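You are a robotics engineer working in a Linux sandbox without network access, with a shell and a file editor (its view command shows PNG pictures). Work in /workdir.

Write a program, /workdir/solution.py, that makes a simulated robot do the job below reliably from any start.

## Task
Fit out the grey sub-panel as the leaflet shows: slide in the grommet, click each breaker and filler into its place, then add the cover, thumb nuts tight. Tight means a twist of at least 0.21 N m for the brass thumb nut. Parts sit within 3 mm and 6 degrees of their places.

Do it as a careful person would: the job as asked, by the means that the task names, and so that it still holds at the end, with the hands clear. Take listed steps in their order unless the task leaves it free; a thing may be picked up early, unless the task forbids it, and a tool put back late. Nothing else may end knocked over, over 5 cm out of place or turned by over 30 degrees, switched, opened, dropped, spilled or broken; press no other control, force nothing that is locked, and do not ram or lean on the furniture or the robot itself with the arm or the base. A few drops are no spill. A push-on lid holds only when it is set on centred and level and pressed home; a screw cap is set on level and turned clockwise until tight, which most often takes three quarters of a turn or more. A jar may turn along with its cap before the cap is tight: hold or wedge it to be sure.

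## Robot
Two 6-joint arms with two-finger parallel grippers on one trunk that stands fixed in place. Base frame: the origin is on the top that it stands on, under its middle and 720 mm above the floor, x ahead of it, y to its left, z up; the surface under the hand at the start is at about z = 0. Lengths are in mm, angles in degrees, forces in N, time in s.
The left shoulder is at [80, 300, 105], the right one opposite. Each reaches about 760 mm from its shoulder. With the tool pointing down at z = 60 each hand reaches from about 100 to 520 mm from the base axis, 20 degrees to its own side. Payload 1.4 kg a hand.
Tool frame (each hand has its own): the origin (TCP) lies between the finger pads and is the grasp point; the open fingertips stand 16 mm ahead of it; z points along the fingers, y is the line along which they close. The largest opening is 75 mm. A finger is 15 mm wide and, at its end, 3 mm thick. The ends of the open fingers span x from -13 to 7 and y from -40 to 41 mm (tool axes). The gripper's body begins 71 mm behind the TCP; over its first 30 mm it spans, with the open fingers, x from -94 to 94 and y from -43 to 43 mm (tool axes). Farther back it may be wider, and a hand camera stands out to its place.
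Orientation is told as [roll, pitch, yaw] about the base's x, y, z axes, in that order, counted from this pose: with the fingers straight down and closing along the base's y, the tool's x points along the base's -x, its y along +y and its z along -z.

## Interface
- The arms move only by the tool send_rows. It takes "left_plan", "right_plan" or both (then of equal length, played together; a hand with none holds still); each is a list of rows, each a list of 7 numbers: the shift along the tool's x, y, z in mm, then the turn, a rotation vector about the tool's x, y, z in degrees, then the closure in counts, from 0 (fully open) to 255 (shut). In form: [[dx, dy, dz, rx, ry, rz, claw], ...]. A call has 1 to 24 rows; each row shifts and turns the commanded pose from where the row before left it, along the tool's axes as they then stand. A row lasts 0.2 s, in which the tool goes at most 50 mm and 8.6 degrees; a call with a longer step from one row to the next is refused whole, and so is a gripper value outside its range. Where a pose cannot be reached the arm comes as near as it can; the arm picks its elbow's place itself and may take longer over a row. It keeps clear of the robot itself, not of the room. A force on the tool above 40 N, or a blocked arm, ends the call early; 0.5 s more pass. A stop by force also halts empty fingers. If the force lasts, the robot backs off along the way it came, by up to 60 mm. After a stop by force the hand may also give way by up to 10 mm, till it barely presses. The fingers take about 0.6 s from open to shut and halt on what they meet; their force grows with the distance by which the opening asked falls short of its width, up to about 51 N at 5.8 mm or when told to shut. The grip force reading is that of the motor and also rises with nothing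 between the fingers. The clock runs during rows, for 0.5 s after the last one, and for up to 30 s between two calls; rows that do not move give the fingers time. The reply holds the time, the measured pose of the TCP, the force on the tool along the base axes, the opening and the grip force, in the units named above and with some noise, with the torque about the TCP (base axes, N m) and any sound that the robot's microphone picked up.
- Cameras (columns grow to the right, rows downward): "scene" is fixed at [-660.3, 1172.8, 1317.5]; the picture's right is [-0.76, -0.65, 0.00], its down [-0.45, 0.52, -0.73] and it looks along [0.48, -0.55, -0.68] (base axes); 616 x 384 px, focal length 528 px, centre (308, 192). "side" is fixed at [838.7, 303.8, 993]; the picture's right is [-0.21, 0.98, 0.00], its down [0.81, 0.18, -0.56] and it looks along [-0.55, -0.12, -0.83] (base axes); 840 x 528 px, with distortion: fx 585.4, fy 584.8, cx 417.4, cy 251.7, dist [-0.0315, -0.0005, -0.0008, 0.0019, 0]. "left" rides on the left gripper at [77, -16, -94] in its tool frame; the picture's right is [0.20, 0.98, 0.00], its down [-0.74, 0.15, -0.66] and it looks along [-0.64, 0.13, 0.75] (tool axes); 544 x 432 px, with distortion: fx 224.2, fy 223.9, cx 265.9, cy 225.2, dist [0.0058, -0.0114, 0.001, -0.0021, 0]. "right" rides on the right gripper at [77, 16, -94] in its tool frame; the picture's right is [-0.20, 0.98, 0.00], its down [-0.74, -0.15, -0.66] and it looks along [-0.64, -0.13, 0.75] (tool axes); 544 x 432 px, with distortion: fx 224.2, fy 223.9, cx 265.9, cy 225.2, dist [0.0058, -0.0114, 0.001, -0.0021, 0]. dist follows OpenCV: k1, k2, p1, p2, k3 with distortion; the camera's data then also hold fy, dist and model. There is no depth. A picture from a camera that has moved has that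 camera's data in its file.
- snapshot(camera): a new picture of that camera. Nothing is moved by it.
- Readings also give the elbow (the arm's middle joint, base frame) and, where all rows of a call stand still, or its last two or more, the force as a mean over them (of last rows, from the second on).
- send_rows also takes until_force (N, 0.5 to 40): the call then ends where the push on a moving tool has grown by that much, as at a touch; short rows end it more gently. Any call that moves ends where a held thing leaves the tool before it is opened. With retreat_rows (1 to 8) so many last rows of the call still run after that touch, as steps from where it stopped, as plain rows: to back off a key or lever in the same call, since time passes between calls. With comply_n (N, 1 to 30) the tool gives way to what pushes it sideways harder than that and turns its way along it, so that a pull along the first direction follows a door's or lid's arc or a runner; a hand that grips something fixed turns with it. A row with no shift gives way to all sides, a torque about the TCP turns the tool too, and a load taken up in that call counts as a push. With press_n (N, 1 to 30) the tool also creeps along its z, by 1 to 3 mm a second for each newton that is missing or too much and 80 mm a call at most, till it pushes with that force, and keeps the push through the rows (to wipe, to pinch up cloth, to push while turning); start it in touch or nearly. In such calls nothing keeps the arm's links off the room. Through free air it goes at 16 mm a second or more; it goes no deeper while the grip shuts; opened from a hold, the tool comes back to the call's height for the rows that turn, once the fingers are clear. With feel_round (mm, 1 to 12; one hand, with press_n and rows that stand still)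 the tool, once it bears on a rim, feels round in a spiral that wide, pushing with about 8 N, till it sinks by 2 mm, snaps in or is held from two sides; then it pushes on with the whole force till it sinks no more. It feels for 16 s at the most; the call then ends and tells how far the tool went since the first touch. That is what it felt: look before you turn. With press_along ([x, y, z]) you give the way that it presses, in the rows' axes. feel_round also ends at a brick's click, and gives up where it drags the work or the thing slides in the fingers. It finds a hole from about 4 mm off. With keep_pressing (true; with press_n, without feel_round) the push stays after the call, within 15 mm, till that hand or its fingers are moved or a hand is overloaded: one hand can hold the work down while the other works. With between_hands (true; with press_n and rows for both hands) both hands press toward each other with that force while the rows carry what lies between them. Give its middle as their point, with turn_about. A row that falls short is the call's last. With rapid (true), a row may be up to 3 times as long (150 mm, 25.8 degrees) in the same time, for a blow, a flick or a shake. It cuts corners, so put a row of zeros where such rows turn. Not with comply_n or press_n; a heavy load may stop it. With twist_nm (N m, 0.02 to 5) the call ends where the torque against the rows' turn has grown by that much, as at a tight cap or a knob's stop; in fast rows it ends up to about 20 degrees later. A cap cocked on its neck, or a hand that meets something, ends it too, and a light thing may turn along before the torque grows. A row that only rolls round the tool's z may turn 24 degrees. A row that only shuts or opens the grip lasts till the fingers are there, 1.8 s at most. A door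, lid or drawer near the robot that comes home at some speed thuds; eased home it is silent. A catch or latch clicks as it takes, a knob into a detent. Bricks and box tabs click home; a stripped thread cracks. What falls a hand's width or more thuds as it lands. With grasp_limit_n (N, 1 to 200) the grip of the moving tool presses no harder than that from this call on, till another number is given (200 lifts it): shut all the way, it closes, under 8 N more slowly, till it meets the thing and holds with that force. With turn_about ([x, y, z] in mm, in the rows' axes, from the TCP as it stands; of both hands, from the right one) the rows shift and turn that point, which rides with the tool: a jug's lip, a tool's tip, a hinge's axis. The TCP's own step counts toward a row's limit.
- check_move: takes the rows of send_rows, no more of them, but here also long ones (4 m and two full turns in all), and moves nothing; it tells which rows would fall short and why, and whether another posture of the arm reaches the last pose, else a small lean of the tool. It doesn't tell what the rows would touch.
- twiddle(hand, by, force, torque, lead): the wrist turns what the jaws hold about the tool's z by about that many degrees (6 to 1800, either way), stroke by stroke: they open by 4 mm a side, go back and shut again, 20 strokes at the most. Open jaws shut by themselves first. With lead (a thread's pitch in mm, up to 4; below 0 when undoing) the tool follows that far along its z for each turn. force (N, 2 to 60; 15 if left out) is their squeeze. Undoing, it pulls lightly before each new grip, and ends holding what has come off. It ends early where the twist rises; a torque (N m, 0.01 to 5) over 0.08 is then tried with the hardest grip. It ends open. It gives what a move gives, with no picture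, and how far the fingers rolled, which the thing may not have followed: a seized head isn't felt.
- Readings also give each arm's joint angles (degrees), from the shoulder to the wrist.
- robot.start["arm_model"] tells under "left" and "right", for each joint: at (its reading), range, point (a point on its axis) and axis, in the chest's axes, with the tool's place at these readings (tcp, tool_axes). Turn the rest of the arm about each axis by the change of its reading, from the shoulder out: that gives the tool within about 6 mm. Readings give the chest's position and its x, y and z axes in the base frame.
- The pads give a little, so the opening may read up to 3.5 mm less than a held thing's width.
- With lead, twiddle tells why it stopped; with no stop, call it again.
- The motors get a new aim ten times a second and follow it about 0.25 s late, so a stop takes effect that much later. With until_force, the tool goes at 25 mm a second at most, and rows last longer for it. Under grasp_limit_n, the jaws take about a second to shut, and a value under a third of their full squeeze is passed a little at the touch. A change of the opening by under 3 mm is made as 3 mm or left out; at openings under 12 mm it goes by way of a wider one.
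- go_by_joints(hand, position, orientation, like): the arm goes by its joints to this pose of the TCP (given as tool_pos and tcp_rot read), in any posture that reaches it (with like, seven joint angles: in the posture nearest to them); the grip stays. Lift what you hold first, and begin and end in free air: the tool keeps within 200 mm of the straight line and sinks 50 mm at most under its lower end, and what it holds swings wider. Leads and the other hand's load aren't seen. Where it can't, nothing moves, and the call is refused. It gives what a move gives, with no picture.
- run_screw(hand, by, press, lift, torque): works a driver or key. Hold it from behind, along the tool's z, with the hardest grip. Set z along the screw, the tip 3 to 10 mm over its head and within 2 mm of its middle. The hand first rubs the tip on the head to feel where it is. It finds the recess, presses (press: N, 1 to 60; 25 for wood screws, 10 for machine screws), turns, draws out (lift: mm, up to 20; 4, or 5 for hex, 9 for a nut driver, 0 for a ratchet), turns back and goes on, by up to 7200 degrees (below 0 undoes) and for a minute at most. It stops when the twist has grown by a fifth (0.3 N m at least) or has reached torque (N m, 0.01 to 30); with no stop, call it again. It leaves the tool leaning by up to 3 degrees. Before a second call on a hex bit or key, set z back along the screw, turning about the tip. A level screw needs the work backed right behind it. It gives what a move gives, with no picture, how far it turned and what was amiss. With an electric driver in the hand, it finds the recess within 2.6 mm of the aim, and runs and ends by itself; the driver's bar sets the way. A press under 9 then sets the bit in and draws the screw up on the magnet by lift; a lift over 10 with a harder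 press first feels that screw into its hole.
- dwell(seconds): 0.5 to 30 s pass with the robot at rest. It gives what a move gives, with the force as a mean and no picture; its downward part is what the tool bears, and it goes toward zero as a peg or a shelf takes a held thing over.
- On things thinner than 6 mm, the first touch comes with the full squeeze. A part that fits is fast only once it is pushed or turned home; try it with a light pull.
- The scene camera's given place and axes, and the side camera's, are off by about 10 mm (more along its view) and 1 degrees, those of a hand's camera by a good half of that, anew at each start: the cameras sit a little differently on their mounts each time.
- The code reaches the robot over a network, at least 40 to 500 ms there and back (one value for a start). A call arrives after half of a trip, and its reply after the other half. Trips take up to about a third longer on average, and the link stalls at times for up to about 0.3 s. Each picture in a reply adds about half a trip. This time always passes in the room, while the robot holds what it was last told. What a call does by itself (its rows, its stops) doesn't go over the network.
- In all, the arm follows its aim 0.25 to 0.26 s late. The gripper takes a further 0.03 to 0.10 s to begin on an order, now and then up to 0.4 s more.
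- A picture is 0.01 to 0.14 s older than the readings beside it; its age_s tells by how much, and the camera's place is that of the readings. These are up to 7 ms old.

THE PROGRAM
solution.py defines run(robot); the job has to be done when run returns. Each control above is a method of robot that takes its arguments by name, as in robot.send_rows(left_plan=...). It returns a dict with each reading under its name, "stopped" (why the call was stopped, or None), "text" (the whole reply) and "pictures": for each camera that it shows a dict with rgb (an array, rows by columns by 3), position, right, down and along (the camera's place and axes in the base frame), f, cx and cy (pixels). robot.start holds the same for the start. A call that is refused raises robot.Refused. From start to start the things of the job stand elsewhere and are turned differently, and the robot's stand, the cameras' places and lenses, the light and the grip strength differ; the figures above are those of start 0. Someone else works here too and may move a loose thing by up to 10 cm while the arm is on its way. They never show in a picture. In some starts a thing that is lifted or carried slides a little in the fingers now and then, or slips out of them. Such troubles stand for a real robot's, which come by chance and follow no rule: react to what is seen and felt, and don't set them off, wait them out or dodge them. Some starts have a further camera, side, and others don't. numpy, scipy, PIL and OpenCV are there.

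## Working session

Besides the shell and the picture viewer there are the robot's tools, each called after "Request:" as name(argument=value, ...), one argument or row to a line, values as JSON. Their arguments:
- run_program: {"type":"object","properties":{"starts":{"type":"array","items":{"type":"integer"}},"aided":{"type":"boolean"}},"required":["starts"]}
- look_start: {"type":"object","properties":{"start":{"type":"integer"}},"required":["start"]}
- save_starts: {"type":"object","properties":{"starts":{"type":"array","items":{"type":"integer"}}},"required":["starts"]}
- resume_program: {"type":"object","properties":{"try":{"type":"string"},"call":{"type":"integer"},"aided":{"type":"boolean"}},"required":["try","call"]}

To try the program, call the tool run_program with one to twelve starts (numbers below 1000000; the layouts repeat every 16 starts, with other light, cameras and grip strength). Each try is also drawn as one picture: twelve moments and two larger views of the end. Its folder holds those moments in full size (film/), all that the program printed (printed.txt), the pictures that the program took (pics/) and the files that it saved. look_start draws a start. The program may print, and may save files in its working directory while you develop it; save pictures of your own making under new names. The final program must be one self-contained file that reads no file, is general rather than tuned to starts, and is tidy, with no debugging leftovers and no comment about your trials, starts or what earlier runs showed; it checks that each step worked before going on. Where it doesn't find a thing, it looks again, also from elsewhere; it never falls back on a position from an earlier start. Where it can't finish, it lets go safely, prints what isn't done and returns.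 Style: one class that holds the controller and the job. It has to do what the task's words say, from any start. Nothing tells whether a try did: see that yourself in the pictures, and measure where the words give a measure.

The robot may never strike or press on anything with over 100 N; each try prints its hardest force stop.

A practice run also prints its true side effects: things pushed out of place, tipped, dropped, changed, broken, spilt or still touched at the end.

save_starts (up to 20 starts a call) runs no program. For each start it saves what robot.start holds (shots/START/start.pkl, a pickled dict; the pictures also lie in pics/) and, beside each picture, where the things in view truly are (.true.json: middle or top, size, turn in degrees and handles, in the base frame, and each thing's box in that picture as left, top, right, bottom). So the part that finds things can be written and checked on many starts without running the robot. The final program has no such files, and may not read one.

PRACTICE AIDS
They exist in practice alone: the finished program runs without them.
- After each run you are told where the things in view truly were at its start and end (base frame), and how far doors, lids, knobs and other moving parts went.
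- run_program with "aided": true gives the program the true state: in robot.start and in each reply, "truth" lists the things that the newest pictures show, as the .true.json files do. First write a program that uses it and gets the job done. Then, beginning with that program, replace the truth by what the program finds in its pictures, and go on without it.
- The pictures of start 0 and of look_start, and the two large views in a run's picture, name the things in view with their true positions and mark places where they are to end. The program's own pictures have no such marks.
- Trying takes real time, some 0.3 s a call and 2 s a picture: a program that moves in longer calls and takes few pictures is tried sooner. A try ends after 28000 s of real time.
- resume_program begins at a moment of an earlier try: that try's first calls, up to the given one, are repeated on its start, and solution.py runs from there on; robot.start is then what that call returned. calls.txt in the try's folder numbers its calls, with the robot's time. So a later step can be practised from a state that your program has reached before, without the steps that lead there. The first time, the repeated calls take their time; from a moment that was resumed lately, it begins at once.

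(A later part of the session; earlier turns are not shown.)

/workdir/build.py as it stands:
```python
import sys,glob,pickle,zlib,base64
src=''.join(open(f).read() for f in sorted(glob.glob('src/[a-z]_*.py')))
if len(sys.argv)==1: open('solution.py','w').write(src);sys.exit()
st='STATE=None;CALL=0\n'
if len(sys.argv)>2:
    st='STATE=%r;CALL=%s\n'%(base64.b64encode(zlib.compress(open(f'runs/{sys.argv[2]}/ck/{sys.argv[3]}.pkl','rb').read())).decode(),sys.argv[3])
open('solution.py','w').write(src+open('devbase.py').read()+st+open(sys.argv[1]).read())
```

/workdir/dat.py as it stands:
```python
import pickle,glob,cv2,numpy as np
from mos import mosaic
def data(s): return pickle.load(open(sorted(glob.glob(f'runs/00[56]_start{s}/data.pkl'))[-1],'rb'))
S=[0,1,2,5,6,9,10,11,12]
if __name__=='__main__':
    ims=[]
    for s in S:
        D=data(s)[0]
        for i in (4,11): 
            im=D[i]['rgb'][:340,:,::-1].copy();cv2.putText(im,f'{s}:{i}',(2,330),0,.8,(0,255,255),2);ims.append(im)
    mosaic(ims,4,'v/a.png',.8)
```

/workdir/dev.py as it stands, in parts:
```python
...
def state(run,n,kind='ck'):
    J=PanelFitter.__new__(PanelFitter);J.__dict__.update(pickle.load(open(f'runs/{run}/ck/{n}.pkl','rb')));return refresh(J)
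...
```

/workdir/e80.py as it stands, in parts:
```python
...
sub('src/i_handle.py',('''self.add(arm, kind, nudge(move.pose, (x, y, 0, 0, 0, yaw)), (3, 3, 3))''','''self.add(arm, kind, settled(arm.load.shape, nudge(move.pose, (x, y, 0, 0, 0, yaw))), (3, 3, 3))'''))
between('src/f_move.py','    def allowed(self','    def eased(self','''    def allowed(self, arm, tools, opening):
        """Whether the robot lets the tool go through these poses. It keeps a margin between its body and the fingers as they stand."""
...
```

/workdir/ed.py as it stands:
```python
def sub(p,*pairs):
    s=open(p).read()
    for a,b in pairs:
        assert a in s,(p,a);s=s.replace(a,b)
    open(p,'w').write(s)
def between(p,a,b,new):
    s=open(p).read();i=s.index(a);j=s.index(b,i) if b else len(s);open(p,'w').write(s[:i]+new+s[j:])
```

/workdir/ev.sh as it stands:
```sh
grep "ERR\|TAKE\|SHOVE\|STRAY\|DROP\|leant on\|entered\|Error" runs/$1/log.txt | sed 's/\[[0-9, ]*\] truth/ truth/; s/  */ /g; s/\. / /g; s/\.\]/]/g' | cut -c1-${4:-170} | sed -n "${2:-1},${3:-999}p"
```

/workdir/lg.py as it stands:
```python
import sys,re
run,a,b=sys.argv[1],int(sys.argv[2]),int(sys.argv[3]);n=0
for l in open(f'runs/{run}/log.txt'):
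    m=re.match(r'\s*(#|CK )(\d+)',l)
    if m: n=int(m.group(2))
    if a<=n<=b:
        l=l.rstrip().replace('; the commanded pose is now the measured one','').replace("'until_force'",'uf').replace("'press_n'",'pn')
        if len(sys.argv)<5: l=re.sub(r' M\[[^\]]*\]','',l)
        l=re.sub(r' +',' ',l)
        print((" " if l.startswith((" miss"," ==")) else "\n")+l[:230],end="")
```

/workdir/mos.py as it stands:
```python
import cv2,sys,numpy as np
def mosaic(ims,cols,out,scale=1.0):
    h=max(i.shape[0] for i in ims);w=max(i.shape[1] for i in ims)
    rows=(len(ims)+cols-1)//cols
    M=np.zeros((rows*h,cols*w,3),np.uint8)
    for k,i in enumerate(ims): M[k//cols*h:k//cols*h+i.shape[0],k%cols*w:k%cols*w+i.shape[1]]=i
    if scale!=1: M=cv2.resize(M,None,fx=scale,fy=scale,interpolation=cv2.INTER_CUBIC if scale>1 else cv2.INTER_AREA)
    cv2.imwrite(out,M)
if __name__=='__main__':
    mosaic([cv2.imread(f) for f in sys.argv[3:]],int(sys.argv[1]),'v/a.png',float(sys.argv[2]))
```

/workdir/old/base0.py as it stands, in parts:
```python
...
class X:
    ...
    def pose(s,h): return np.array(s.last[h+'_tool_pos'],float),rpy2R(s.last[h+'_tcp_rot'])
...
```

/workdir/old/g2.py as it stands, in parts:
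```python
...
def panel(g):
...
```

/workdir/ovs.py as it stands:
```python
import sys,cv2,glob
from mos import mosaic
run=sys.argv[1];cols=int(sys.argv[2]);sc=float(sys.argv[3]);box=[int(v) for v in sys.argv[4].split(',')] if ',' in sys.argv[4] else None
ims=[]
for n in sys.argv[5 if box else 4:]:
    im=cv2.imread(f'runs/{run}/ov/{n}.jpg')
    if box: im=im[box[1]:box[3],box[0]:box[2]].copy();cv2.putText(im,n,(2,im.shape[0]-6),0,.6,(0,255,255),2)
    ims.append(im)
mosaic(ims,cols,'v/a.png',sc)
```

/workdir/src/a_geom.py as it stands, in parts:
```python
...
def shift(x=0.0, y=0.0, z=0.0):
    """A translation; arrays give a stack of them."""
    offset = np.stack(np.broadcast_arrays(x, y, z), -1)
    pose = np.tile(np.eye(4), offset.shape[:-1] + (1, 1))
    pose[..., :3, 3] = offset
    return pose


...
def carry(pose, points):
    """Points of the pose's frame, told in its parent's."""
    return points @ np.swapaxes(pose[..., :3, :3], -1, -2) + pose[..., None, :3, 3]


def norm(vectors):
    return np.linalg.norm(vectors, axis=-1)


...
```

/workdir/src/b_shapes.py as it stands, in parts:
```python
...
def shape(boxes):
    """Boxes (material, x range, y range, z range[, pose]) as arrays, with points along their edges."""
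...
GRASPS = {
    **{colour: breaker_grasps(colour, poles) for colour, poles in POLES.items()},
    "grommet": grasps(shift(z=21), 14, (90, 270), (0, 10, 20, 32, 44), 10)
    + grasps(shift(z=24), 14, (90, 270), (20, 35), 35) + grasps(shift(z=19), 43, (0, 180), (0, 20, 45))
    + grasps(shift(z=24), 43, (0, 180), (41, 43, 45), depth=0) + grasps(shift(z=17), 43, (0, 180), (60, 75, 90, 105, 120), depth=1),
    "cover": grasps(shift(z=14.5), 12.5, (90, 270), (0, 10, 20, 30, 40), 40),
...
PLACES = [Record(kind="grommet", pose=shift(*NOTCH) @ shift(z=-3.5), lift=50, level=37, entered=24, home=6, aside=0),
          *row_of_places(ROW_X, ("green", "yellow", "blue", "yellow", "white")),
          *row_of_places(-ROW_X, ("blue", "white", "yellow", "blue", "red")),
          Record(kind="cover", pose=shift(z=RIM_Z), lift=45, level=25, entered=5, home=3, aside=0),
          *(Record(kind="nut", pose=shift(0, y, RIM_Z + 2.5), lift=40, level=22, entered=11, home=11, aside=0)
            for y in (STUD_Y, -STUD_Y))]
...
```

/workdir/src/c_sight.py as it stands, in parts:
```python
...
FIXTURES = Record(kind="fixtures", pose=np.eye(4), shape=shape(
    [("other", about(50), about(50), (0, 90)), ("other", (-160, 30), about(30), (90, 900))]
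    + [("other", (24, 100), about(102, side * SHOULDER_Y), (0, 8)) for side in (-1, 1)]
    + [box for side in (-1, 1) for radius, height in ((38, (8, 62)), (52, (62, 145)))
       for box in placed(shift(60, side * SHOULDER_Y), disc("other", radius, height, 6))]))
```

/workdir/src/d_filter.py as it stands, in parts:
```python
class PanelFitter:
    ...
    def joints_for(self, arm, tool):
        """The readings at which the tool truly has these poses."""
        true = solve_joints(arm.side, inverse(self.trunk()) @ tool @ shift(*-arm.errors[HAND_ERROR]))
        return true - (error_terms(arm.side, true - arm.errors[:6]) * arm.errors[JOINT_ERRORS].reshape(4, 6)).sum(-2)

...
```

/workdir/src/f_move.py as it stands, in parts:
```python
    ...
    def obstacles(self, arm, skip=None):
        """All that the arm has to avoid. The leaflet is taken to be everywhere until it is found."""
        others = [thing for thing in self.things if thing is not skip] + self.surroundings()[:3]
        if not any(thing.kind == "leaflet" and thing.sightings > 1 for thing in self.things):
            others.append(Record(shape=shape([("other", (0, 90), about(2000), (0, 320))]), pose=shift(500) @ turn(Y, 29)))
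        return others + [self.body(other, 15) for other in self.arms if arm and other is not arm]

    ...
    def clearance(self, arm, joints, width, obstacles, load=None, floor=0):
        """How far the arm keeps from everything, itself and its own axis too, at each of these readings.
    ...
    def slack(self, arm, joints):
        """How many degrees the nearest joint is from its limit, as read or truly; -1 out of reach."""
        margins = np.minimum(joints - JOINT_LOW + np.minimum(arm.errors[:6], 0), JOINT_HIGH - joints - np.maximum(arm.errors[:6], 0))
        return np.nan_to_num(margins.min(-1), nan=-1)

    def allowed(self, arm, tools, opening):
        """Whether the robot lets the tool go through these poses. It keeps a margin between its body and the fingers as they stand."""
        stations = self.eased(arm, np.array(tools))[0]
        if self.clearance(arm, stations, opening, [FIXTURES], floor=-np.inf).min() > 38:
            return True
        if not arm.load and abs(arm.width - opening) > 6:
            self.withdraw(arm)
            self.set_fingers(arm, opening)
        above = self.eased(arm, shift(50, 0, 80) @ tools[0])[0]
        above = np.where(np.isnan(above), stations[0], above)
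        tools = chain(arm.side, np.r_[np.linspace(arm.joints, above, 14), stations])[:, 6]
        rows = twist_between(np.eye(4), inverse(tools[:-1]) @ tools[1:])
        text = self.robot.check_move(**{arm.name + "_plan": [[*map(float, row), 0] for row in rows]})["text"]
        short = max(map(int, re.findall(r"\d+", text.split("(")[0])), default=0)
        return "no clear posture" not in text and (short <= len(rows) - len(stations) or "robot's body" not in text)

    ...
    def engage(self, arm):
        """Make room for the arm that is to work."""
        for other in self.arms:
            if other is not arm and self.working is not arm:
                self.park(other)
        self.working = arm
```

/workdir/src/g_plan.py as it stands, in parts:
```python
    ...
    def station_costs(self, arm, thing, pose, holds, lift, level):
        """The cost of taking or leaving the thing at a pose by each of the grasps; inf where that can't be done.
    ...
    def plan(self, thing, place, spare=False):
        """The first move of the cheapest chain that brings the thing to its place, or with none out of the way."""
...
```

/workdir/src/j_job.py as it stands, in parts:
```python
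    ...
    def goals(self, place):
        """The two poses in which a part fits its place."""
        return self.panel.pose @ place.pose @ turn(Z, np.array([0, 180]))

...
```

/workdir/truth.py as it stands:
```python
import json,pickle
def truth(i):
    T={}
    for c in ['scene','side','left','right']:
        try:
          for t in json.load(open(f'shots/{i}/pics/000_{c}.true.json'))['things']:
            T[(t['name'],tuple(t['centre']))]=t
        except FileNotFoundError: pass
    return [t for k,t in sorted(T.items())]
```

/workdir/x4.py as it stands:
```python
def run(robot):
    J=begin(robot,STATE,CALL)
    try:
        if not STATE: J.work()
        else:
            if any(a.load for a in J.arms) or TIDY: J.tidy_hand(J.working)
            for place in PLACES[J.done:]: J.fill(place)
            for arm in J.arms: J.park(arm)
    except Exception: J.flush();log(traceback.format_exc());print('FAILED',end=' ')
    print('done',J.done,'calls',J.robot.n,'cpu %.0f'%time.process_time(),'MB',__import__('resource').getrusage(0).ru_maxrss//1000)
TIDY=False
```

```bash
cd /workdir && export OMP_NUM_THREADS=1 OPENBLAS_NUM_THREADS=1 && python3 - <<'E'
from ed import *
sub('src/f_move.py',
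("""        if self.clearance(arm, stations, opening, [FIXTURES], floor=-np.inf).min() > 38:
            return True
""","""        as_read = Record(side=arm.side, spheres=arm.spheres, errors=np.zeros_like(arm.errors))
        if self.clearance(as_read, stations, opening, [FIXTURES], floor=-np.inf).min() > 38:
            return True
        self.engage(arm)
"""),
('''"""Whether the robot lets the tool go through these poses. It keeps a margin between its body and the fingers as they stand."""''',
'''"""Whether the robot lets the tool go through these poses.

        By its own readings, it keeps a margin between its body and the fingers as they stand."""'''))
E
sed -n '/def allowed/,/def may_handle/p' src/f_move.py; cat > t101.py <<'E'
from dev import *
J=state('038_start191',622);t=[t for t in J.things if t.number==247][0];calls=[]
J.engage=lambda a:calls.append(a.name);J.withdraw=J.set_fingers=lambda *a:None
m=J.plan(t,PLACES[J.done]);print(m.arm.name,m.hold.tilt,m.cost,calls)
E
python3 t101.py; python3 build.py x4.py
```

```text
    def allowed(self, arm, tools, opening):
        """Whether the robot lets the tool go through these poses.

        By its own readings, it keeps a margin between its body and the fingers as they stand."""
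        stations = self.eased(arm, np.array(tools))[0]
        as_read = Record(side=arm.side, spheres=arm.spheres, errors=np.zeros_like(arm.errors))
        if self.clearance(as_read, stations, opening, [FIXTURES], floor=-np.inf).min() > 38:
            return True
        self.engage(arm)
        if not arm.load and abs(arm.width - opening) > 6:
            self.withdraw(arm)
            self.set_fingers(arm, opening)
        above = self.eased(arm, shift(50, 0, 80) @ tools[0])[0]
        above = np.where(np.isnan(above), stations[0], above)
        tools = chain(arm.side, np.r_[np.linspace(arm.joints, above, 14), stations])[:, 6]
        rows = twist_between(np.eye(4), inverse(tools[:-1]) @ tools[1:])
        text = self.robot.check_move(**{arm.name + "_plan": [[*map(float, row), 0] for row in rows]})["text"]
        short = max(map(int, re.findall(r"\d+", text.split("(")[0])), default=0)
        return "no clear posture" not in text and (short <= len(rows) - len(stations) or "robot's body" not in text)

    def may_handle(self, arm, pose, hold):
right 45 22.682120378502653 ['right', 'right']
```

Request:
run_program(
  starts=[191,198,207,204,199,194,201,197],
  aided=true,
)

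```text
start 191: the program ran to its end; ended at 819 s after 408 calls; force stops 0; side effects: none; picture: runs/039_start191/film.png
truly, at the start (base frame, mm): black cable grommet middle [110.0, 515.0, 17.0], turned 114.0 degrees; grey panel cover middle [457.0, 546.0, 13.0], turned -1.0 degrees; green double breaker middle [307.0, -175.0, 25.0], turned -179.0 degrees; yellow single breaker middle [409.0, -108.0, 12.0], turned 18.0 degrees; blue single breaker middle [189.0, -374.0, 12.0], turned -177.0 degrees; yellow single breaker middle [227.0, -278.0, 12.0], turned 33.0 degrees; white blank filler middle [46.0, -112.0, 12.0], turned 148.0 degrees; blue single breaker middle [334.0, -282.0, 12.0], turned -147.0 degrees; white blank filler middle [75.0, 103.0, 12.0], turned -130.0 degrees; yellow single breaker middle [450.0, 25.0, 12.0], turned -111.0 degrees; blue single breaker middle [506.0, -141.0, 12.0], turned 139.0 degrees; red double breaker middle [303.0, -74.0, 25.0], turned -143.0 degrees; brass thumb nut middle [53.0, 508.0, 9.0], turned -83.0 degrees; brass thumb nut middle [267.0, 667.0, 9.0], turned -94.0 degrees; leaflet middle [622.0, 150.0, 133.0], turned -90.0 degrees
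truly, at the end (base frame, mm): black cable grommet middle [188.0, 140.0, 39.0], turned -90.0 degrees; grey panel cover middle [457.0, 546.0, 13.0], turned -1.0 degrees; green double breaker middle [340.0, 192.0, 45.0], turned 90.0 degrees; yellow single breaker middle [409.0, -108.0, 12.0], turned 18.0 degrees; blue single breaker middle [189.0, -374.0, 12.0], turned -177.0 degrees; yellow single breaker middle [340.0, 153.0, 45.0], turned -90.0 degrees; white blank filler middle [46.0, -112.0, 12.0], turned 148.0 degrees; blue single breaker middle [228.0, -178.0, 12.0], turned -3.0 degrees; white blank filler middle [75.0, 103.0, 12.0], turned -130.0 degrees; yellow single breaker middle [450.0, 25.0, 12.0], turned -111.0 degrees; blue single breaker middle [340.0, 127.0, 45.0], turned -91.0 degrees; red double breaker middle [156.0, -102.0, 25.0], turned -58.0 degrees; brass thumb nut middle [53.0, 508.0, 9.0], turned -83.0 degrees; brass thumb nut middle [267.0, 667.0, 9.0], turned -94.0 degrees
407 no way is found to bring a yellow to its place; Trouble: no way is found to bring a yellow to its place.
408 no way is found to bring a yellow to its place; Trouble: no way is found to bring a yellow to its place.
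408 no way is found to bring a yellow to its place; Trouble: no way is found to bring a yellow to its place.
408 no way is found to bring a yellow to its place; Trouble: no way is found to bring a yellow to its place.
408 no way is found to bring a yellow to its place; Trouble: no way is found to bring a yellow to its place.
408 no way is found to bring a yellow to its place; Trouble: no way is found to bring a yellow to its place.
408 no way is found to bring a yellow to its place; Trouble: no way is found to bring a yellow to its place.
408 no way is found to bring a yellow to its place; Trouble: no way is found to bring a yellow to its place.
408 no way is found to bring a yellow to its place; Trouble: no way is found to bring a yellow to its place.
408 no way is found to bring a yellow to its place; Trouble: no way is found to bring a yellow to its place.
408 no way is found to bring a yellow to its place; Trouble: no way is found to bring a yellow to its place.
408 no way is found to bring a yellow to its place; Trouble: no way is found to bring a yellow to its place.
408 no way is found to bring a yellow to its place; FAILED done 4 calls 408 cpu 282 MB 786

start 198: the program ran to its end; ended at 2335 s after 1454 calls; force stops 1, the hardest at 42 N; side effects: none; picture: runs/039_start198/film.png
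truly, at the start (base frame, mm): black cable grommet middle [246.0, 546.0, 17.0], turned -123.0 degrees; grey panel cover middle [394.0, 383.0, 13.0], turned 4.0 degrees; green double breaker middle [436.0, -53.0, 25.0], turned 104.0 degrees; yellow single breaker middle [346.0, -282.0, 12.0], turned 11.0 degrees; blue single breaker middle [81.0, -152.0, 12.0], turned 2.0 degrees; yellow single breaker middle [372.0, -172.0, 12.0], turned 56.0 degrees; white blank filler middle [244.0, -212.0, 12.0], turned -126.0 degrees; blue single breaker middle [430.0, -388.0, 12.0], turned 167.0 degrees; white blank filler middle [230.0, -406.0, 12.0], turned -79.0 degrees; yellow single breaker middle [460.0, 42.0, 12.0], turned -173.0 degrees; blue single breaker middle [110.0, -8.0, 12.0], turned 47.0 degrees; red double breaker middle [496.0, -227.0, 25.0], turned -50.0 degrees; brass thumb nut middle [440.0, 548.0, 9.0], turned 73.0 degrees; brass thumb nut middle [456.0, 201.0, 9.0], turned -32.0 degrees; leaflet middle [619.0, 40.0, 133.0], turned -90.0 degrees
truly, at the end (base frame, mm): black cable grommet middle [189.0, 40.0, 39.0], turned 90.0 degrees; grey panel cover middle [296.0, 39.0, 69.0], turned -90.0 degrees; green double breaker middle [340.0, 91.0, 45.0], turned 90.0 degrees; yellow single breaker middle [340.0, 1.0, 45.0], turned 90.0 degrees; blue single breaker middle [250.0, 27.0, 45.0], turned -90.0 degrees; yellow single breaker middle [250.0, 54.0, 46.0], turned 90.0 degrees; white blank filler middle [250.0, 79.0, 42.0], turned -90.0 degrees; blue single breaker middle [340.0, 27.0, 45.0], turned -91.0 degrees; white blank filler middle [340.0, -24.0, 42.0], turned -90.0 degrees; yellow single breaker middle [339.0, 53.0, 45.0], turned 90.0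 degrees; blue single breaker middle [250.0, 104.0, 45.0], turned 90.0 degrees; red double breaker middle [250.0, -12.0, 45.0], turned -90.0 degrees; brass thumb nut middle [295.0, -63.0, 68.0], turned 28.0 degrees; brass thumb nut middle [295.0, 143.0, 68.0], turned 146.0 degrees
114 the green is not where it was; Trouble: the green is not where it was.
A nut is tight, at 0.38 N m.
A nut is tight, at 0.42 N m.
done 14 calls 1454 cpu 95 MB 456

start 207: the program ran to its end; ended at 4215 s after 1862 calls; force stops 1, the hardest at 42 N; side effects: none; picture: runs/039_start207/film.png
truly, at the start (base frame, mm): black cable grommet middle [110.0, 515.0, 17.0], turned 114.0 degrees; grey panel cover middle [457.0, 546.0, 13.0], turned -1.0 degrees; green double breaker middle [307.0, -175.0, 25.0], turned -179.0 degrees; yellow single breaker middle [409.0, -108.0, 12.0], turned 18.0 degrees; blue single breaker middle [189.0, -374.0, 12.0], turned -177.0 degrees; yellow single breaker middle [227.0, -278.0, 12.0], turned 33.0 degrees; white blank filler middle [46.0, -112.0, 12.0], turned 148.0 degrees; blue single breaker middle [334.0, -282.0, 12.0], turned -147.0 degrees; white blank filler middle [75.0, 103.0, 12.0], turned -130.0 degrees; yellow single breaker middle [450.0, 25.0, 12.0], turned -111.0 degrees; blue single breaker middle [506.0, -141.0, 12.0], turned 139.0 degrees; red double breaker middle [303.0, -74.0, 25.0], turned -143.0 degrees; brass thumb nut middle [53.0, 508.0, 9.0], turned -83.0 degrees; brass thumb nut middle [267.0, 667.0, 9.0], turned -94.0 degrees; leaflet middle [622.0, 150.0, 133.0], turned -90.0 degrees
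truly, at the end (base frame, mm): black cable grommet middle [188.0, 140.0, 39.0], turned -90.0 degrees; grey panel cover middle [296.0, 140.0, 69.0], turned -90.0 degrees; green double breaker middle [340.0, 192.0, 45.0], turned -90.0 degrees; yellow single breaker middle [340.0, 154.0, 45.0], turned -90.0 degrees; blue single breaker middle [250.0, 128.0, 45.0], turned -90.0 degrees; yellow single breaker middle [250.0, 153.0, 45.0], turned -90.0 degrees; white blank filler middle [340.0, 77.0, 41.0], turned -90.0 degrees; blue single breaker middle [250.0, 204.0, 45.0], turned 90.0 degrees; white blank filler middle [250.0, 179.0, 42.0], turned 90.0 degrees; yellow single breaker middle [339.0, 103.0, 45.0], turned 90.0 degrees; blue single breaker middle [340.0, 128.0, 45.0], turned -89.0 degrees; red double breaker middle [250.0, 89.0, 45.0], turned -90.0 degrees; brass thumb nut middle [295.0, 243.0, 68.0], turned 96.0 degrees; brass thumb nut middle [295.0, 37.0, 73.0], turned 141.0 degrees; leaflet middle [622.0, 150.0, 133.0], turned -90.0 degrees; handle dome middle [245.0, -805.0, 16.0], turned -90.0 degrees
160 the green is not where it was; Trouble: the green is not where it was.
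287 the blue has slipped out of the fingers; Trouble: the blue has slipped out of the fingers.
441 the yellow has slipped out of the fingers; Trouble: the yellow has slipped out of the fingers.
1054 the yellow has slipped out of the fingers; Trouble: the yellow has slipped out of the fingers.
A nut is tight, at 0.47 N m.
1403 the left hand has met something; Trouble: the left hand has met something.
1462 no nut is found; Trouble: no nut is found.
1518 no nut is found; Trouble: no nut is found.
1571 no nut is found; Trouble: no nut is found.
1626 no nut is found; Trouble: no nut is found.
1684 no nut is found; Trouble: no nut is found.
1751 no nut is found; Trouble: no nut is found.
1807 no nut is found; Trouble: no nut is found.
1862 no nut is found; FAILED done 13 calls 1862 cpu 493 MB 497

start 204: the program ran to its end; ended at 2040 s after 1318 calls; force stops 2, the hardest at 42 N; side effects: none; picture: runs/039_start204/film.png
truly, at the start (base frame, mm): black cable grommet middle [305.0, 291.0, 17.0], turned -27.0 degrees; grey panel cover middle [314.0, 120.0, 13.0], turned 6.0 degrees; green double breaker middle [508.0, -537.0, 25.0], turned -59.0 degrees; yellow single breaker middle [171.0, -493.0, 12.0], turned -23.0 degrees; blue single breaker middle [298.0, -481.0, 12.0], turned 175.0 degrees; yellow single breaker middle [128.0, -117.0, 12.0], turned 128.0 degrees; white blank filler middle [254.0, -376.0, 12.0], turned -81.0 degrees; blue single breaker middle [139.0, -623.0, 12.0], turned -24.0 degrees; white blank filler middle [296.0, -569.0, 12.0], turned -178.0 degrees; yellow single breaker middle [149.0, -210.0, 12.0], turned 81.0 degrees; blue single breaker middle [461.0, -303.0, 12.0], turned 20.0 degrees; red double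 breaker middle [421.0, -437.0, 25.0], turned -144.0 degrees; brass thumb nut middle [294.0, 376.0, 9.0], turned -40.0 degrees; brass thumb nut middle [487.0, 341.0, 9.0], turned -35.0 degrees; leaflet middle [619.0, -160.0, 133.0], turned -90.0 degrees
truly, at the end (base frame, mm): black cable grommet middle [188.0, -160.0, 39.0], turned -90.0 degrees; grey panel cover middle [296.0, -159.0, 69.0], turned 90.0 degrees; green double breaker middle [340.0, -109.0, 45.0], turned -90.0 degrees; yellow single breaker middle [340.0, -147.0, 45.0], turned 90.0 degrees; blue single breaker middle [340.0, -172.0, 45.0], turned 90.0 degrees; yellow single breaker middle [341.0, -198.0, 46.0], turned -90.0 degrees; white blank filler middle [340.0, -223.0, 41.0], turned -89.0 degrees; blue single breaker middle [250.0, -173.0, 45.0], turned 90.0 degrees; yellow single breaker middle [250.0, -147.0, 45.0], turned 90.0 degrees; blue single breaker middle [250.0, -96.0, 45.0], turned -90.0 degrees; red double breaker middle [250.0, -211.0, 45.0], turned 90.0 degrees; brass thumb nut middle [295.0, -57.0, 68.0], turned 76.0 degrees; brass thumb nut middle [295.0, -263.0, 68.0], turned -83.0 degrees
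A nut is tight, at 0.46 N m.
A nut is tight, at 0.38 N m.
done 14 calls 1318 cpu 87 MB 423

start 199: the program ran to its end; ended at 1807 s after 1044 calls; force stops 0; side effects: none; picture: runs/039_start199/film.png
truly, at the start (base frame, mm): black cable grommet middle [127.0, 450.0, 17.0], turned -139.0 degrees; grey panel cover middle [355.0, 440.0, 13.0], turned -5.0 degrees; green double breaker middle [432.0, -201.0, 25.0], turned 170.0 degrees; yellow single breaker middle [16.0, -118.0, 12.0], turned -34.0 degrees; blue single breaker middle [107.0, 118.0, 12.0], turned 25.0 degrees; yellow single breaker middle [108.0, -70.0, 12.0], turned 9.0 degrees; white blank filler middle [265.0, -84.0, 12.0], turned -1.0 degrees; blue single breaker middle [161.0, -313.0, 12.0], turned 2.0 degrees; white blank filler middle [398.0, -315.0, 12.0], turned 5.0 degrees; yellow single breaker middle [232.0, -188.0, 12.0], turned 28.0 degrees; blue single breaker middle [437.0, 104.0, 12.0], turned 98.0 degrees; red double breaker middle [437.0, -29.0, 25.0], turned -150.0 degrees; brass thumb nut middle [277.0, 636.0, 9.0], turned -167.0 degrees; brass thumb nut middle [341.0, 731.0, 9.0], turned -138.0 degrees; leaflet middle [609.0, 172.0, 133.0], turned -92.0 degrees
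truly, at the end (base frame, mm): black cable grommet middle [189.0, 140.0, 39.0], turned 90.0 degrees; grey panel cover middle [296.0, 141.0, 69.0], turned -90.0 degrees; green double breaker middle [339.0, 191.0, 45.0], turned -91.0 degrees; yellow single breaker middle [250.0, 154.0, 45.0], turned -90.0 degrees; blue single breaker middle [339.0, 128.0, 45.0], turned -91.0 degrees; yellow single breaker middle [340.0, 102.0, 45.0], turned -90.0 degrees; white blank filler middle [340.0, 77.0, 41.0], turned -90.0 degrees; blue single breaker middle [250.0, 128.0, 45.0], turned -90.0 degrees; white blank filler middle [250.0, 179.0, 41.0], turned -90.0 degrees; yellow single breaker middle [340.0, 153.0, 45.0], turned -90.0 degrees; blue single breaker middle [250.0, 204.0, 45.0], turned -90.0 degrees; red double breaker middle [250.0, 89.0, 45.0], turned 90.0 degrees; brass thumb nut middle [295.0, 243.0, 68.0], turned -156.0 degrees; brass thumb nut middle [295.0, 37.0, 68.0], turned -58.0 degrees; handle dome middle [245.0, -805.0, 16.0], turned -90.0 degrees
352 the yellow has slipped out of the fingers; Trouble: the yellow has slipped out of the fingers.
A nut is tight, at 0.41 N m.
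A nut is tight, at 0.44 N m.
done 14 calls 1044 cpu 84 MB 480

start 194: the program ran to its end; ended at 2349 s after 1073 calls; force stops 0; side effects: none; picture: runs/039_start194/film.png
truly, at the start (base frame, mm): black cable grommet middle [421.0, 754.0, 17.0], turned -121.0 degrees; grey panel cover middle [134.0, 620.0, 13.0], turned 146.0 degrees; green double breaker middle [229.0, 152.0, 25.0], turned 119.0 degrees; yellow single breaker middle [431.0, 102.0, 12.0], turned -65.0 degrees; blue single breaker middle [374.0, 201.0, 31.0], turned 91.0 degrees; yellow single breaker middle [76.0, -84.0, 12.0], turned -23.0 degrees; white blank filler middle [216.0, 56.0, 12.0], turned -43.0 degrees; blue single breaker middle [341.0, 83.0, 12.0], turned 80.0 degrees; white blank filler middle [212.0, -45.0, 12.0], turned -93.0 degrees; yellow single breaker middle [297.0, -57.0, 12.0], turned -154.0 degrees; blue single breaker middle [419.0, -21.0, 12.0], turned 111.0 degrees; red double breaker middle [-3.0, 150.0, 25.0], turned 131.0 degrees; brass thumb nut middle [333.0, 799.0, 9.0], turned -54.0 degrees; brass thumb nut middle [259.0, 855.0, 9.0], turned 177.0 degrees; leaflet middle [604.0, 241.0, 133.0], turned -89.0 degrees; handle dome middle [330.0, -605.0, 16.0], turned -90.0 degrees
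truly, at the end (base frame, mm): black cable grommet middle [188.0, 341.0, 39.0], turned -90.0 degrees; grey panel cover middle [294.0, 339.0, 69.0], turned 90.0 degrees; green double breaker middle [340.0, 391.0, 45.0], turned -90.0 degrees; yellow single breaker middle [340.0, 302.0, 45.0], turned -90.0 degrees; blue single breaker middle [340.0, 328.0, 45.0], turned 89.0 degrees; yellow single breaker middle [250.0, 354.0, 45.0], turned -90.0 degrees; white blank filler middle [340.0, 277.0, 41.0], turned 90.0 degrees; blue single breaker middle [250.0, 404.0, 45.0], turned -90.0 degrees; white blank filler middle [249.0, 379.0, 42.0], turned 90.0 degrees; yellow single breaker middle [340.0, 353.0, 45.0], turned -90.0 degrees; blue single breaker middle [250.0, 328.0, 45.0], turned 90.0 degrees; red double breaker middle [250.0, 289.0, 45.0], turned -90.0 degrees; brass thumb nut middle [295.0, 443.0, 68.0], turned 51.0 degrees; brass thumb nut middle [295.0, 237.0, 68.0], turned 113.0 degrees; handle dome middle [245.0, -605.0, 16.0], turned -90.0 degrees; handle dome middle [330.0, -605.0, 16.0], turned -90.0 degrees
224 the green is not where it was; Trouble: the green is not where it was.
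230 the green is not where it was; Trouble: the green is not where it was.
238 the green is not where it was; Trouble: the green is not where it was.
244 the green is not where it was; Trouble: the green is not where it was.
277 the fingers do not get to the green; Trouble: the fingers do not get to the green.
A nut is tight, at 0.37 N m.
A nut is tight, at 0.42 N m.
done 14 calls 1073 cpu 255 MB 459

start 201: the program ran to its end; ended at 2122 s after 1159 calls; force stops 2, the hardest at 42 N; side effects: none; picture: runs/039_start201/film.png
truly, at the start (base frame, mm): black cable grommet middle [62.0, 67.0, 17.0], turned 104.0 degrees; grey panel cover middle [293.0, 64.0, 13.0], turned -12.0 degrees; green double breaker middle [434.0, -438.0, 25.0], turned 66.0 degrees; yellow single breaker middle [388.0, -634.0, 12.0], turned -16.0 degrees; blue single breaker middle [365.0, -545.0, 12.0], turned 88.0 degrees; yellow single breaker middle [143.0, -279.0, 31.0], turned -175.0 degrees; white blank filler middle [535.0, -615.0, 12.0], turned -115.0 degrees; blue single breaker middle [100.0, -497.0, 12.0], turned -113.0 degrees; white blank filler middle [228.0, -558.0, 12.0], turned -101.0 degrees; yellow single breaker middle [67.0, -640.0, 12.0], turned -81.0 degrees; blue single breaker middle [341.0, -435.0, 12.0], turned -13.0 degrees; red double breaker middle [298.0, -652.0, 25.0], turned 62.0 degrees; brass thumb nut middle [239.0, 288.0, 9.0], turned 55.0 degrees; brass thumb nut middle [507.0, 9.0, 9.0], turned -165.0 degrees
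truly, at the end (base frame, mm): black cable grommet middle [189.0, -259.0, 39.0], turned -90.0 degrees; grey panel cover middle [296.0, -259.0, 69.0], turned 90.0 degrees; green double breaker middle [340.0, -209.0, 45.0], turned -90.0 degrees; yellow single breaker middle [340.0, -297.0, 45.0], turned 90.0 degrees; blue single breaker middle [250.0, -271.0, 46.0], turned 90.0 degrees; yellow single breaker middle [250.0, -246.0, 45.0], turned 90.0 degrees; white blank filler middle [250.0, -221.0, 42.0], turned 90.0 degrees; blue single breaker middle [340.0, -272.0, 45.0], turned -90.0 degrees; white blank filler middle [340.0, -323.0, 42.0], turned 90.0 degrees; yellow single breaker middle [340.0, -247.0, 45.0], turned 90.0 degrees; blue single breaker middle [250.0, -196.0, 45.0], turned 90.0 degrees; red double breaker middle [250.0, -311.0, 45.0], turned 90.0 degrees; brass thumb nut middle [295.0, -363.0, 68.0], turned -45.0 degrees; brass thumb nut middle [295.0, -157.0, 68.0], turned 76.0 degrees
A nut is tight, at 0.49 N m.
A nut is tight, at 0.38 N m.
done 14 calls 1159 cpu 97 MB 792

start 197: the program ran to its end; ended at 1680 s after 992 calls; force stops 0; side effects: none; picture: runs/039_start197/film.png
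truly, at the start (base frame, mm): black cable grommet middle [299.0, 269.0, 17.0], turned -88.0 degrees; grey panel cover middle [327.0, 62.0, 13.0], turned 2.0 degrees; green double breaker middle [337.0, -738.0, 25.0], turned 72.0 degrees; yellow single breaker middle [388.0, -548.0, 12.0], turned -89.0 degrees; blue single breaker middle [42.0, -512.0, 12.0], turned -136.0 degrees; yellow single breaker middle [218.0, -535.0, 12.0], turned -130.0 degrees; white blank filler middle [393.0, -432.0, 12.0], turned 103.0 degrees; blue single breaker middle [200.0, -768.0, 12.0], turned 130.0 degrees; white blank filler middle [194.0, -631.0, 12.0], turned -95.0 degrees; yellow single breaker middle [327.0, -645.0, 12.0], turned 150.0 degrees; blue single breaker middle [168.0, -404.0, 12.0], turned 5.0 degrees; red double breaker middle [517.0, -550.0, 25.0], turned -38.0 degrees; brass thumb nut middle [104.0, -76.0, 9.0], turned -25.0 degrees; brass thumb nut middle [463.0, 238.0, 9.0], turned -66.0 degrees; leaflet middle [620.0, -271.0, 133.0], turned -89.0 degrees
truly, at the end (base frame, mm): black cable grommet middle [188.0, -259.0, 39.0], turned -90.0 degrees; grey panel cover middle [294.0, -261.0, 69.0], turned 90.0 degrees; green double breaker middle [340.0, -209.0, 45.0], turned -90.0 degrees; yellow single breaker middle [340.0, -298.0, 45.0], turned 89.0 degrees; blue single breaker middle [250.0, -273.0, 45.0], turned -90.0 degrees; yellow single breaker middle [250.0, -247.0, 45.0], turned 90.0 degrees; white blank filler middle [250.0, -222.0, 41.0], turned -90.0 degrees; blue single breaker middle [340.0, -272.0, 45.0], turned 90.0 degrees; white blank filler middle [340.0, -324.0, 42.0], turned 90.0 degrees; yellow single breaker middle [340.0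, -247.0, 45.0], turned 89.0 degrees; blue single breaker middle [250.0, -196.0, 45.0], turned -90.0 degrees; red double breaker middle [250.0, -311.0, 45.0], turned 90.0 degrees; brass thumb nut middle [295.0, -157.0, 68.0], turned -88.0 degrees; brass thumb nut middle [295.0, -363.0, 68.0], turned 60.0 degrees
195 the right hand has met something; Trouble: the right hand has met something.
420 the fingers do not get to the blue; Trouble: the fingers do not get to the blue.
433 the fingers do not get to the blue; Trouble: the fingers do not get to the blue.
A nut is tight, at 0.38 N m.
A nut is tight, at 0.38 N m.
done 14 calls 992 cpu 116 MB 367
```

```bash
cd /workdir && export OMP_NUM_THREADS=1 OPENBLAS_NUM_THREADS=1; bash ev.sh 039_start191 1 30 150 | uniq | tail -14; grep "^CK" runs/039_start191/log.txt | uniq -w 7| tail -8; cat > t102.py <<'E'
from dev import *
J=state('039_start191',int(sys.argv[1]));pl=PLACES[J.done];t=[t for t in J.things if t.kind==pl.kind][0]
holds=[h for h in GRASPS[pl.kind] if h.fits];print(J.panel.pose[:2,3],J.trunk_errors,[(o.kind,o.pose[:3,3].round(),o.sightings,o.misses) for o in J.things if norm(o.pose[:2,3]-J.panel.pose[:2,3])<260])
for a in J.arms:
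    print(a.name,a.errors[:6].round(1))
    for g in J.goals(pl):
        c=J.station_costs(a,t,g,holds,pl.lift,pl.level);T=g@np.array([h.tool for h in holds])
        q=J.joints_for(a,np.stack([T,shift(z=pl.level)@T]));sl=J.slack(a,q).min(0)
        for h,ci,s,qq in zip(holds,c,sl,q[0]):
            if s>-1 and g is not None: print('  tilt',h.tilt,'cost',h.cost,'c %.1f slack %.1f'%(ci,s),qq.round(),'room %.1f %.1f'%tuple(J.clearance(a,np.array([qq,qq]),[h.opening,h.width],J.obstacles(None,t))))
        break
E
python3 t102.py 408
```

```text
TAKE grommet264 left tilt 0 w 14 at [163 519 0 0 0 21] -> [225 137 22 0 0 178] last True cost 9
TAKE green206 left tilt 42 w 58 at [ 363 -187 25 90 0 -91] -> [384 363 0 0 0 32] last False cost 19
TAKE green341 left tilt 0 w 58 at [385 362 0 0 0 33] -> [378 182 14 0 0 -2] last True cost 8
TAKE yellow209 right tilt 180 w 61 at [ 223 -302 12 90 -0 121] -> [ 283 -266 12 90 0 -129] last False cost 30
TAKE yellow342 right tilt 45 w 58 at [ 284 -266 12 90 0 -128] -> [ 160 -35 0 0 0 -149] last False cost 20
TAKE yellow343 left tilt 0 w 58 at [ 160 -32 0 0 0 -148] -> [376 144 14 0 0 178] last True cost 9
TAKE blue338 right tilt 45 w 58 at [ 557 -177 12 90 0 -132] -> [ 160 -53 0 0 0 -135] last False cost 20
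TAKE blue344 left tilt 0 w 58 at [ 162 -50 0 0 0 -136] -> [375 119 14 0 0 178] last True cost 9
TAKE red19 right tilt 75 w 58 at [356 -65 25 90 -0 -55] -> [166 -80 25 90 0 30] last False cost 7
TAKE blue212 right tilt 180 w 61 at [ 383 -279 12 90 -0 -59] -> [ 222 -184 12 90 -0 85] last False cost 7
ERR no way is found to bring a yellow to its place 
 raise RuntimeError(f"no way is found to bring a {place.kind} to its place")
RuntimeError: no way is found to bring a yellow to its place
 if s.robot.errors>MAXERR[0]: raise KeyError('too many')
CK 266 advance 2 yellow missing [] t554 cpu 122
CK 285 advance 2 yellow missing [] t581 cpu 123
CK 312 advance 3 blue missing ['yellow'] t630 cpu 125
CK 337 advance 3 blue missing [] t674 cpu 127
CK 370 advance 4 yellow missing [] t723 cpu 130
CK 389 advance 4 yellow missing [] t767 cpu 143
CK 407 advance 4 yellow missing [] t807 cpu 154
CK 408 advance 4 yellow missing [] t819 cpu 164
[330.58 132.77] [ 4.97 -0.18 -0.22] [('panel', array([331., 133.,   0.]), 46, 0), ('white', array([91., 83., 12.]), 11, 0), ('leaflet', array([568., 131.,  -2.]), 4, 0)]
right [-1.1  1.2 -1.5 -4.3 -1.6  4.6]
  tilt 16 cost 0.0 c inf slack 8.5 [ 52.  52. -45. -16.  12.  32.] room 8.5 -0.0
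  tilt 16 cost 1.0 c 3.3 slack 8.2 [ 52.  51. -44. -16.  12.  32.] room 9.2 3.2
left [-2.8  0.6 -0.6 -9.1  2.4  0. ]
  tilt 8 cost 0.0 c inf slack 2.2 [-21.  18.  14. -25. -10. 112.] room 8.5 -0.0
  tilt 16 cost 0.0 c inf slack 5.3 [-17.  17.  18. -30. -18. 109.] room -3.3 -3.3
  tilt 16 cost 0.0 c 2.5 slack 19.4 [-30.  21.   6. -26. -16. -58.] room 9.2 3.5
  tilt 8 cost 0.0 c 2.0 slack 13.9 [-33.  26.   0. -21.  -9. -56.] room 10.0 5.2
  tilt 0 cost 0.0 c 1.9 slack 8.1 [-36.  30.  -6. -15.  -2. -53.] room 11.1 7.1
  tilt 8 cost 0.0 c 5.4 slack 1.7 [-39.  36. -12.  -8.   4. -50.] room 3.1 3.2
  tilt 8 cost 1.0 c inf slack 1.6 [-22.  18.  13. -24. -10. 112.] room 8.5 -0.0
  tilt 16 cost 1.0 c inf slack 4.7 [-18.  16.  17. -29. -18. 109.] room 1.7 -0.0
  tilt 16 cost 1.0 c inf slack 18.4 [-29.  21.   6. -25. -16. -59.] room 8.6 1.4
  tilt 8 cost 1.0 c 4.1 slack 13.0 [-33.  25.   0. -20.  -9. -56.] room 8.8 2.2
  tilt 0 cost 1.0 c 3.6 slack 7.3 [-36.  30.  -6. -14.  -2. -54.] room 9.0 3.1
  tilt 8 cost 1.0 c 7.0 slack 1.1 [-38.  35. -12.  -8.   4. -51.] room 8.9 2.5
```

```bash
cd /workdir && python3 lg.py 039_start207 1385 1408 m | cut -c1-200; echo; bash ev.sh 039_start194 1 24 150; python3 lg.py 039_start194 218 246 | grep look | cut -c1-150
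```

```text
 #1385 l 5 {'twist_nm': 0.2, pn: 3} t3020 F[2.1, -0.9, 4.4] M[0.0, 0.1, 0.06] w26.4
 #1386 l 3 t3022 F[0.3, 0.1, 0.5] M[0.01, -0.01, 0.03] w42.3
 #1387 l 7 t3024 F[-1.6, 0.5, -1.0] M[0.02, 0.02, 0.02] w42.3
 #1388 l 3 t3026 F[-1.2, -0.9, 1.0] M[0.0, 0.0, -0.01] w26.7
 #1389 l 7 {'twist_nm': 0.2, pn: 3} t3028 F[0.4, -1.3, 2.8] M[-0.07, 0.12, 0.05] w26.7
 #1390 l 3 t3030 F[0.4, -0.3, 0.9] M[0.01, 0.03, 0.04] w41.7
 #1391 l 7 t3032 F[-0.7, 0.3, 0.9] M[-0.01, -0.03, 0.01] w41.7
 #1392 l 3 t3034 F[-1.6, 2.0, 0.3] M[-0.27, -0.33, 0.02] w26.4
 #1393 l 7 {'twist_nm': 0.2, pn: 3} t3036 F[-1.0, -0.3, 3.6] M[0.01, 0.0, 0.02] w26.4
 #1394 l 3 t3038 F[-0.2, -0.3, 0.7] M[0.02, 0.01, 0.04] w42.3
 #1395 l 7 t3041 F[-1.5, 0.6, -1.4] M[0.0, -0.02, -0.02] w42.3
 #1396 l 2 t3042 F[0.5, -0.5, -0.4] M[-0.02, 0.01, 0.0] w42.3  miss [ 0.8 0.5 -0.7 0.3 -0.2 0.2]
 #1397 l 3 t3044 F[-0.7, 0.1, 0.8] M[-0.01, -0.06, 0.0] w26.7
 #1398 l 8 {'twist_nm': 0.2, pn: 3} t3046 F[1.1, -1.8, 4.4] M[0.02, 0.06, 0.01] w26.7
 #1399 l 3 t3048 F[0.8, -0.8, 0.4] M[0.0, 0.02, 0.04] w41.7
 #1400 l 24 t3054 F[-3.2, 1.0, 5.1] M[-0.06, -0.08, -0.03] w41.1
 #1401 l 6 t3056 F[-5.9, 0.8, 4.4] M[-0.07, -0.11, -0.01] w41.1
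 #1402 l 5 t3058 F[-13.2, 0.4, 5.6] M[-0.16, -0.15, -0.01] w40.5  miss [-36. 4.2 4.1 0.6 7.4 -2.7]
 #1403 l 5 t3060 F[-16.9, 2.8, 10.5] M[-0.33, -0.26, -0.03] w39.9  miss [-31.8 8. 3.6 1.2 6.9 -2.7]
ERR the left hand has met something
CK 1403 tidy t3060 cpu 322
 #1404 l 2 t3061 F[-11.4, 1.3, 6.4] M[-0.18, -0.01, -0.05] w40.5
 #1405 l 2 t3063 F[-8.9, 1.3, 0.0] M[-0.04, 0.31, 0.0] w41.4
 #1406 l 2 t3064 F[-9.9, 2.7, -1.1] M[-0.01, 0.14, 0.05] w41.7
 #1407 l 2 t3066 F[-4.9, 2.0, 1.0] M[-0.05, 0.16, -0.01] w41.7
 #1408 l 3 {uf: 25} t3068 F[-0.1, 0.4, -0.2] M[0.01, 0.08, -0.01] w41.7  miss [ 32.1 -17.9 11.2 -4.5 -8.6 2.1]
CK 1408 advance 13 nut missing ['nut'] t3068 cpu 322

STRAY? yellow [335 -39 12] truth [((76.0, -84.0, 12.0), 90), ((297.0, -57.0, 12.0), 90), ((431.0, 102.0, 12.0), 90)]
 STRAY= [220 61 11] tilt 89 colour 5.8 edges 4.5 showing 7.8 gap -1.5 [243 41 11 -89 0 49]
 STRAY= [221 61 12] tilt 90 colour 9.1 edges 8.2 showing 13.8 gap -0.0 [243 41 12 -90 -0 48]
 entered [(131, False)]
TAKE grommet95 left tilt 35 w 14 at [414 762 0 0 0 -29] -> [303 566 0 0 0 -96] last False cost 18
TAKE grommet132 left tilt 0 w 14 at [302 567 0 0 0 -96] -> [190 343 22 0 0 1] last True cost 9
TAKE green4 left tilt 75 w 58 at [ 250 129 25 90 0 -150] -> [160 132 25 90 0 -99] last False cost 28
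TAKE green134 left tilt 42 w 58 at [158 132 25 90 -0 -99] -> [358 590 0 0 0 56] last False cost 19
ERR the green is not where it was 
TAKE green134 left tilt 45 w 58 at [156 132 25 90 -0 -99] -> [433 562 0 0 0 69] last False cost 22
ERR the green is not where it was 
TAKE green134 left tilt 42 w 58 at [ 157 132 25 90 -0 -100] -> [374 563 0 0 0 55] last False cost 23
ERR the green is not where it was 
TAKE green134 left tilt 45 w 58 at [156 132 25 90 -0 -99] -> [454 526 0 0 0 40] last False cost 24
ERR the green is not where it was 
SHOVE green134 left at [156 132 25 90 -0 -99] -> [200 122 25 90 -0 -99] room 7.0
TAKE green134 left tilt 45 w 58 at [ 173 128 25 90 -0 -112] -> [ 365 641 0 0 0 -149] last False cost 20
ERR the fingers do not get to the green 
TAKE green134 left tilt 42 w 58 at [ 174 128 25 90 -0 -112] -> [374 558 0 0 0 52] last False cost 19
TAKE green162 left tilt 0 w 58 at [376 561 0 0 0 52] -> [ 341 397 14 0 0 -179] last True cost 8
TAKE yellow108 left tilt 45 w 58 at [335 -40 12 90 -0 -63] -> [464 532 0 0 0 49] last False cost 21
TAKE yellow163 left tilt 0 w 58 at [466 533 0 0 0 49] -> [ 341 359 14 0 0 -179] last True cost 8
TAKE blue21 left tilt 0 w 58 at [ 378 208 0 0 0 -177] -> [ 342 333 14 0 0 -179] last True cost 9
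TAKE yellow8 left tilt 160 w 61 at [425 136 12 90 0 26] -> [460 139 12 90 0 -43] last False cost 27
 #224 look l pan1:0.73/0.3 gre134:0.41/0.5! whi127:0.80/0.7 whi33:0.85/0.8
 #227 look l pan1:0.68/1.1 gre134:0.86/1.4 whi127:0.96/1.0 whi33:0.88/0.7 blu97:0.98/0.4 yel108:0.93/0.7 lea45:0.97/2.9
 #230 look l pan1:0.84/0.9 gre134:0.44/1.4! whi127:0.81/1.3 whi33:0.95/1.2
 #233 look l pan1:0.70/0.7 gre134:0.93/0.9 whi127:0.97/0.7 whi33:0.97/0.6 blu97:0.91/0.4 yel108:0.93/0.3 lea45:0.97/1.0
 #238 look l pan1:0.71/0.3 gre134:0.21/0.4! whi127:0.58/0.5 whi33:0.76/0.4
 #241 look l pan1:0.71/1.5 gre134:0.83/0.6 whi127:0.97/0.7 whi33:0.95/0.4 blu97:0.96/0.7 yel108:0.95/0.3 lea45:1.00/1.3
 #244 look l pan1:0.75/0.2 gre134:0.43/1.1! whi127:0.80/0.5 whi33:0.89/0.6
```

```bash
cd /workdir && export OMP_NUM_THREADS=1 OPENBLAS_NUM_THREADS=1; python3 ovs.py 039_start194 2 0.75 224 238; cat > t103.py <<'E'
from dev import *
import copy
J=state('039_start191',370);pl=PLACES[J.done]
print([(o.kind,carry(o.pose,o.shape.middle[None])[0,:2].round().tolist(),o.sightings,o.misses) for o in J.things])
_c=cheapest_chain
def cheapest_chain(costs,g,**k):
    r=_c(costs,g);log.append((r[0],[(int(s//(costs.shape[1]//2)),int(p)) for s,p in r[1]],np.isfinite(costs[0]).sum(),np.isfinite(costs[1:3]).sum()));return r
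import dev;dev.cheapest_chain=cheapest_chain
for t in [t for t in J.things if t.kind==pl.kind]:
    for spare in(False,True):
        log=[];m=J.plan(t,pl,spare);print(t.pose[:2,3],spare,m and m.cost,len(log),log[:3],log[-3:])
E
python3 t103.py | cut -c1-900
```

```text
[('panel', [328.0, 133.0], 44, 0), ('white', [109.0, 103.0], 10, 0), ('cover', [509.0, 535.0], 12, 0), ('white', [70.0, -110.0], 11, 0), ('red', [331.0, -82.0], 21, 0), ('blue', [208.0, -384.0], 6, 0), ('blue', [357.0, -295.0], 7, 0), ('nut', [324.0, 663.0], 8, 0), ('nut', [106.0, 514.0], 4, 0), ('leaflet', [645.0, 128.0], 4, 0), ('yellow', [437.0, -120.0], 9, 0), ('yellow', [438.0, -121.0], 9, 0)]
[ 408.28 -129.03] False None 1 [(np.float64(inf), [(0, 0), (0, 0), (0, 0), (0, 0), (0, 0)], np.int64(14), np.int64(28))] [(np.float64(inf), [(0, 0), (0, 0), (0, 0), (0, 0), (0, 0)], np.int64(14), np.int64(28))]
[ 408.28 -129.03] True None 2 [(np.float64(29.785834249630234), [(0, 72), (1, 496), (1, 1)], np.int64(307), np.int64(28)), (np.float64(inf), [(0, 72), (1, 496), (1, 1)], np.int64(0), np.int64(28))] [(np.float64(29.785834249630234), [(0, 72), (1, 496), (1, 1)], np.int64(307), np.int64(28)), (np.float64(inf), [(0, 72), (1, 496), (1, 1)], np.int64(0), np.int64(28))]
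[ 408.42 -129.18] False None 2 [(np.float64(29.919980945578544), [(1, 528), (1, 169), (1, 2)], np.int64(16), np.int64(28)), (np.float64(inf), [(0, 0), (0, 0), (0, 0), (0, 0), (0, 0)], np.int64(0), np.int64(28))] [(np.float64(29.919980945578544), [(1, 528), (1, 169), (1, 2)], np.int64(16), np.int64(28)), (np.float64(inf), [(0, 0), (0, 0), (0, 0), (0, 0), (0, 0)], np.int64(0), np.int64(28))]
[ 408.42 -129.18] True None 2 [(np.float64(29.775303000974095), [(0, 222), (1, 169), (1, 1)], np.int64(313), np.int64(28)), (np.float64(inf), [(0, 0), (0, 0), (0, 0), (0, 0), (0, 0)], np.int64(0), np.int64(28))] [(np.float64(29.775303000974095), [(0, 222), (1, 169), (1, 1)], np.int64(313), np.int64(28)), (np.float64(inf), [(0, 0), (0, 0), (0, 0), (0, 0), (0, 0)], np.int64(0), np.int64(28))]
```

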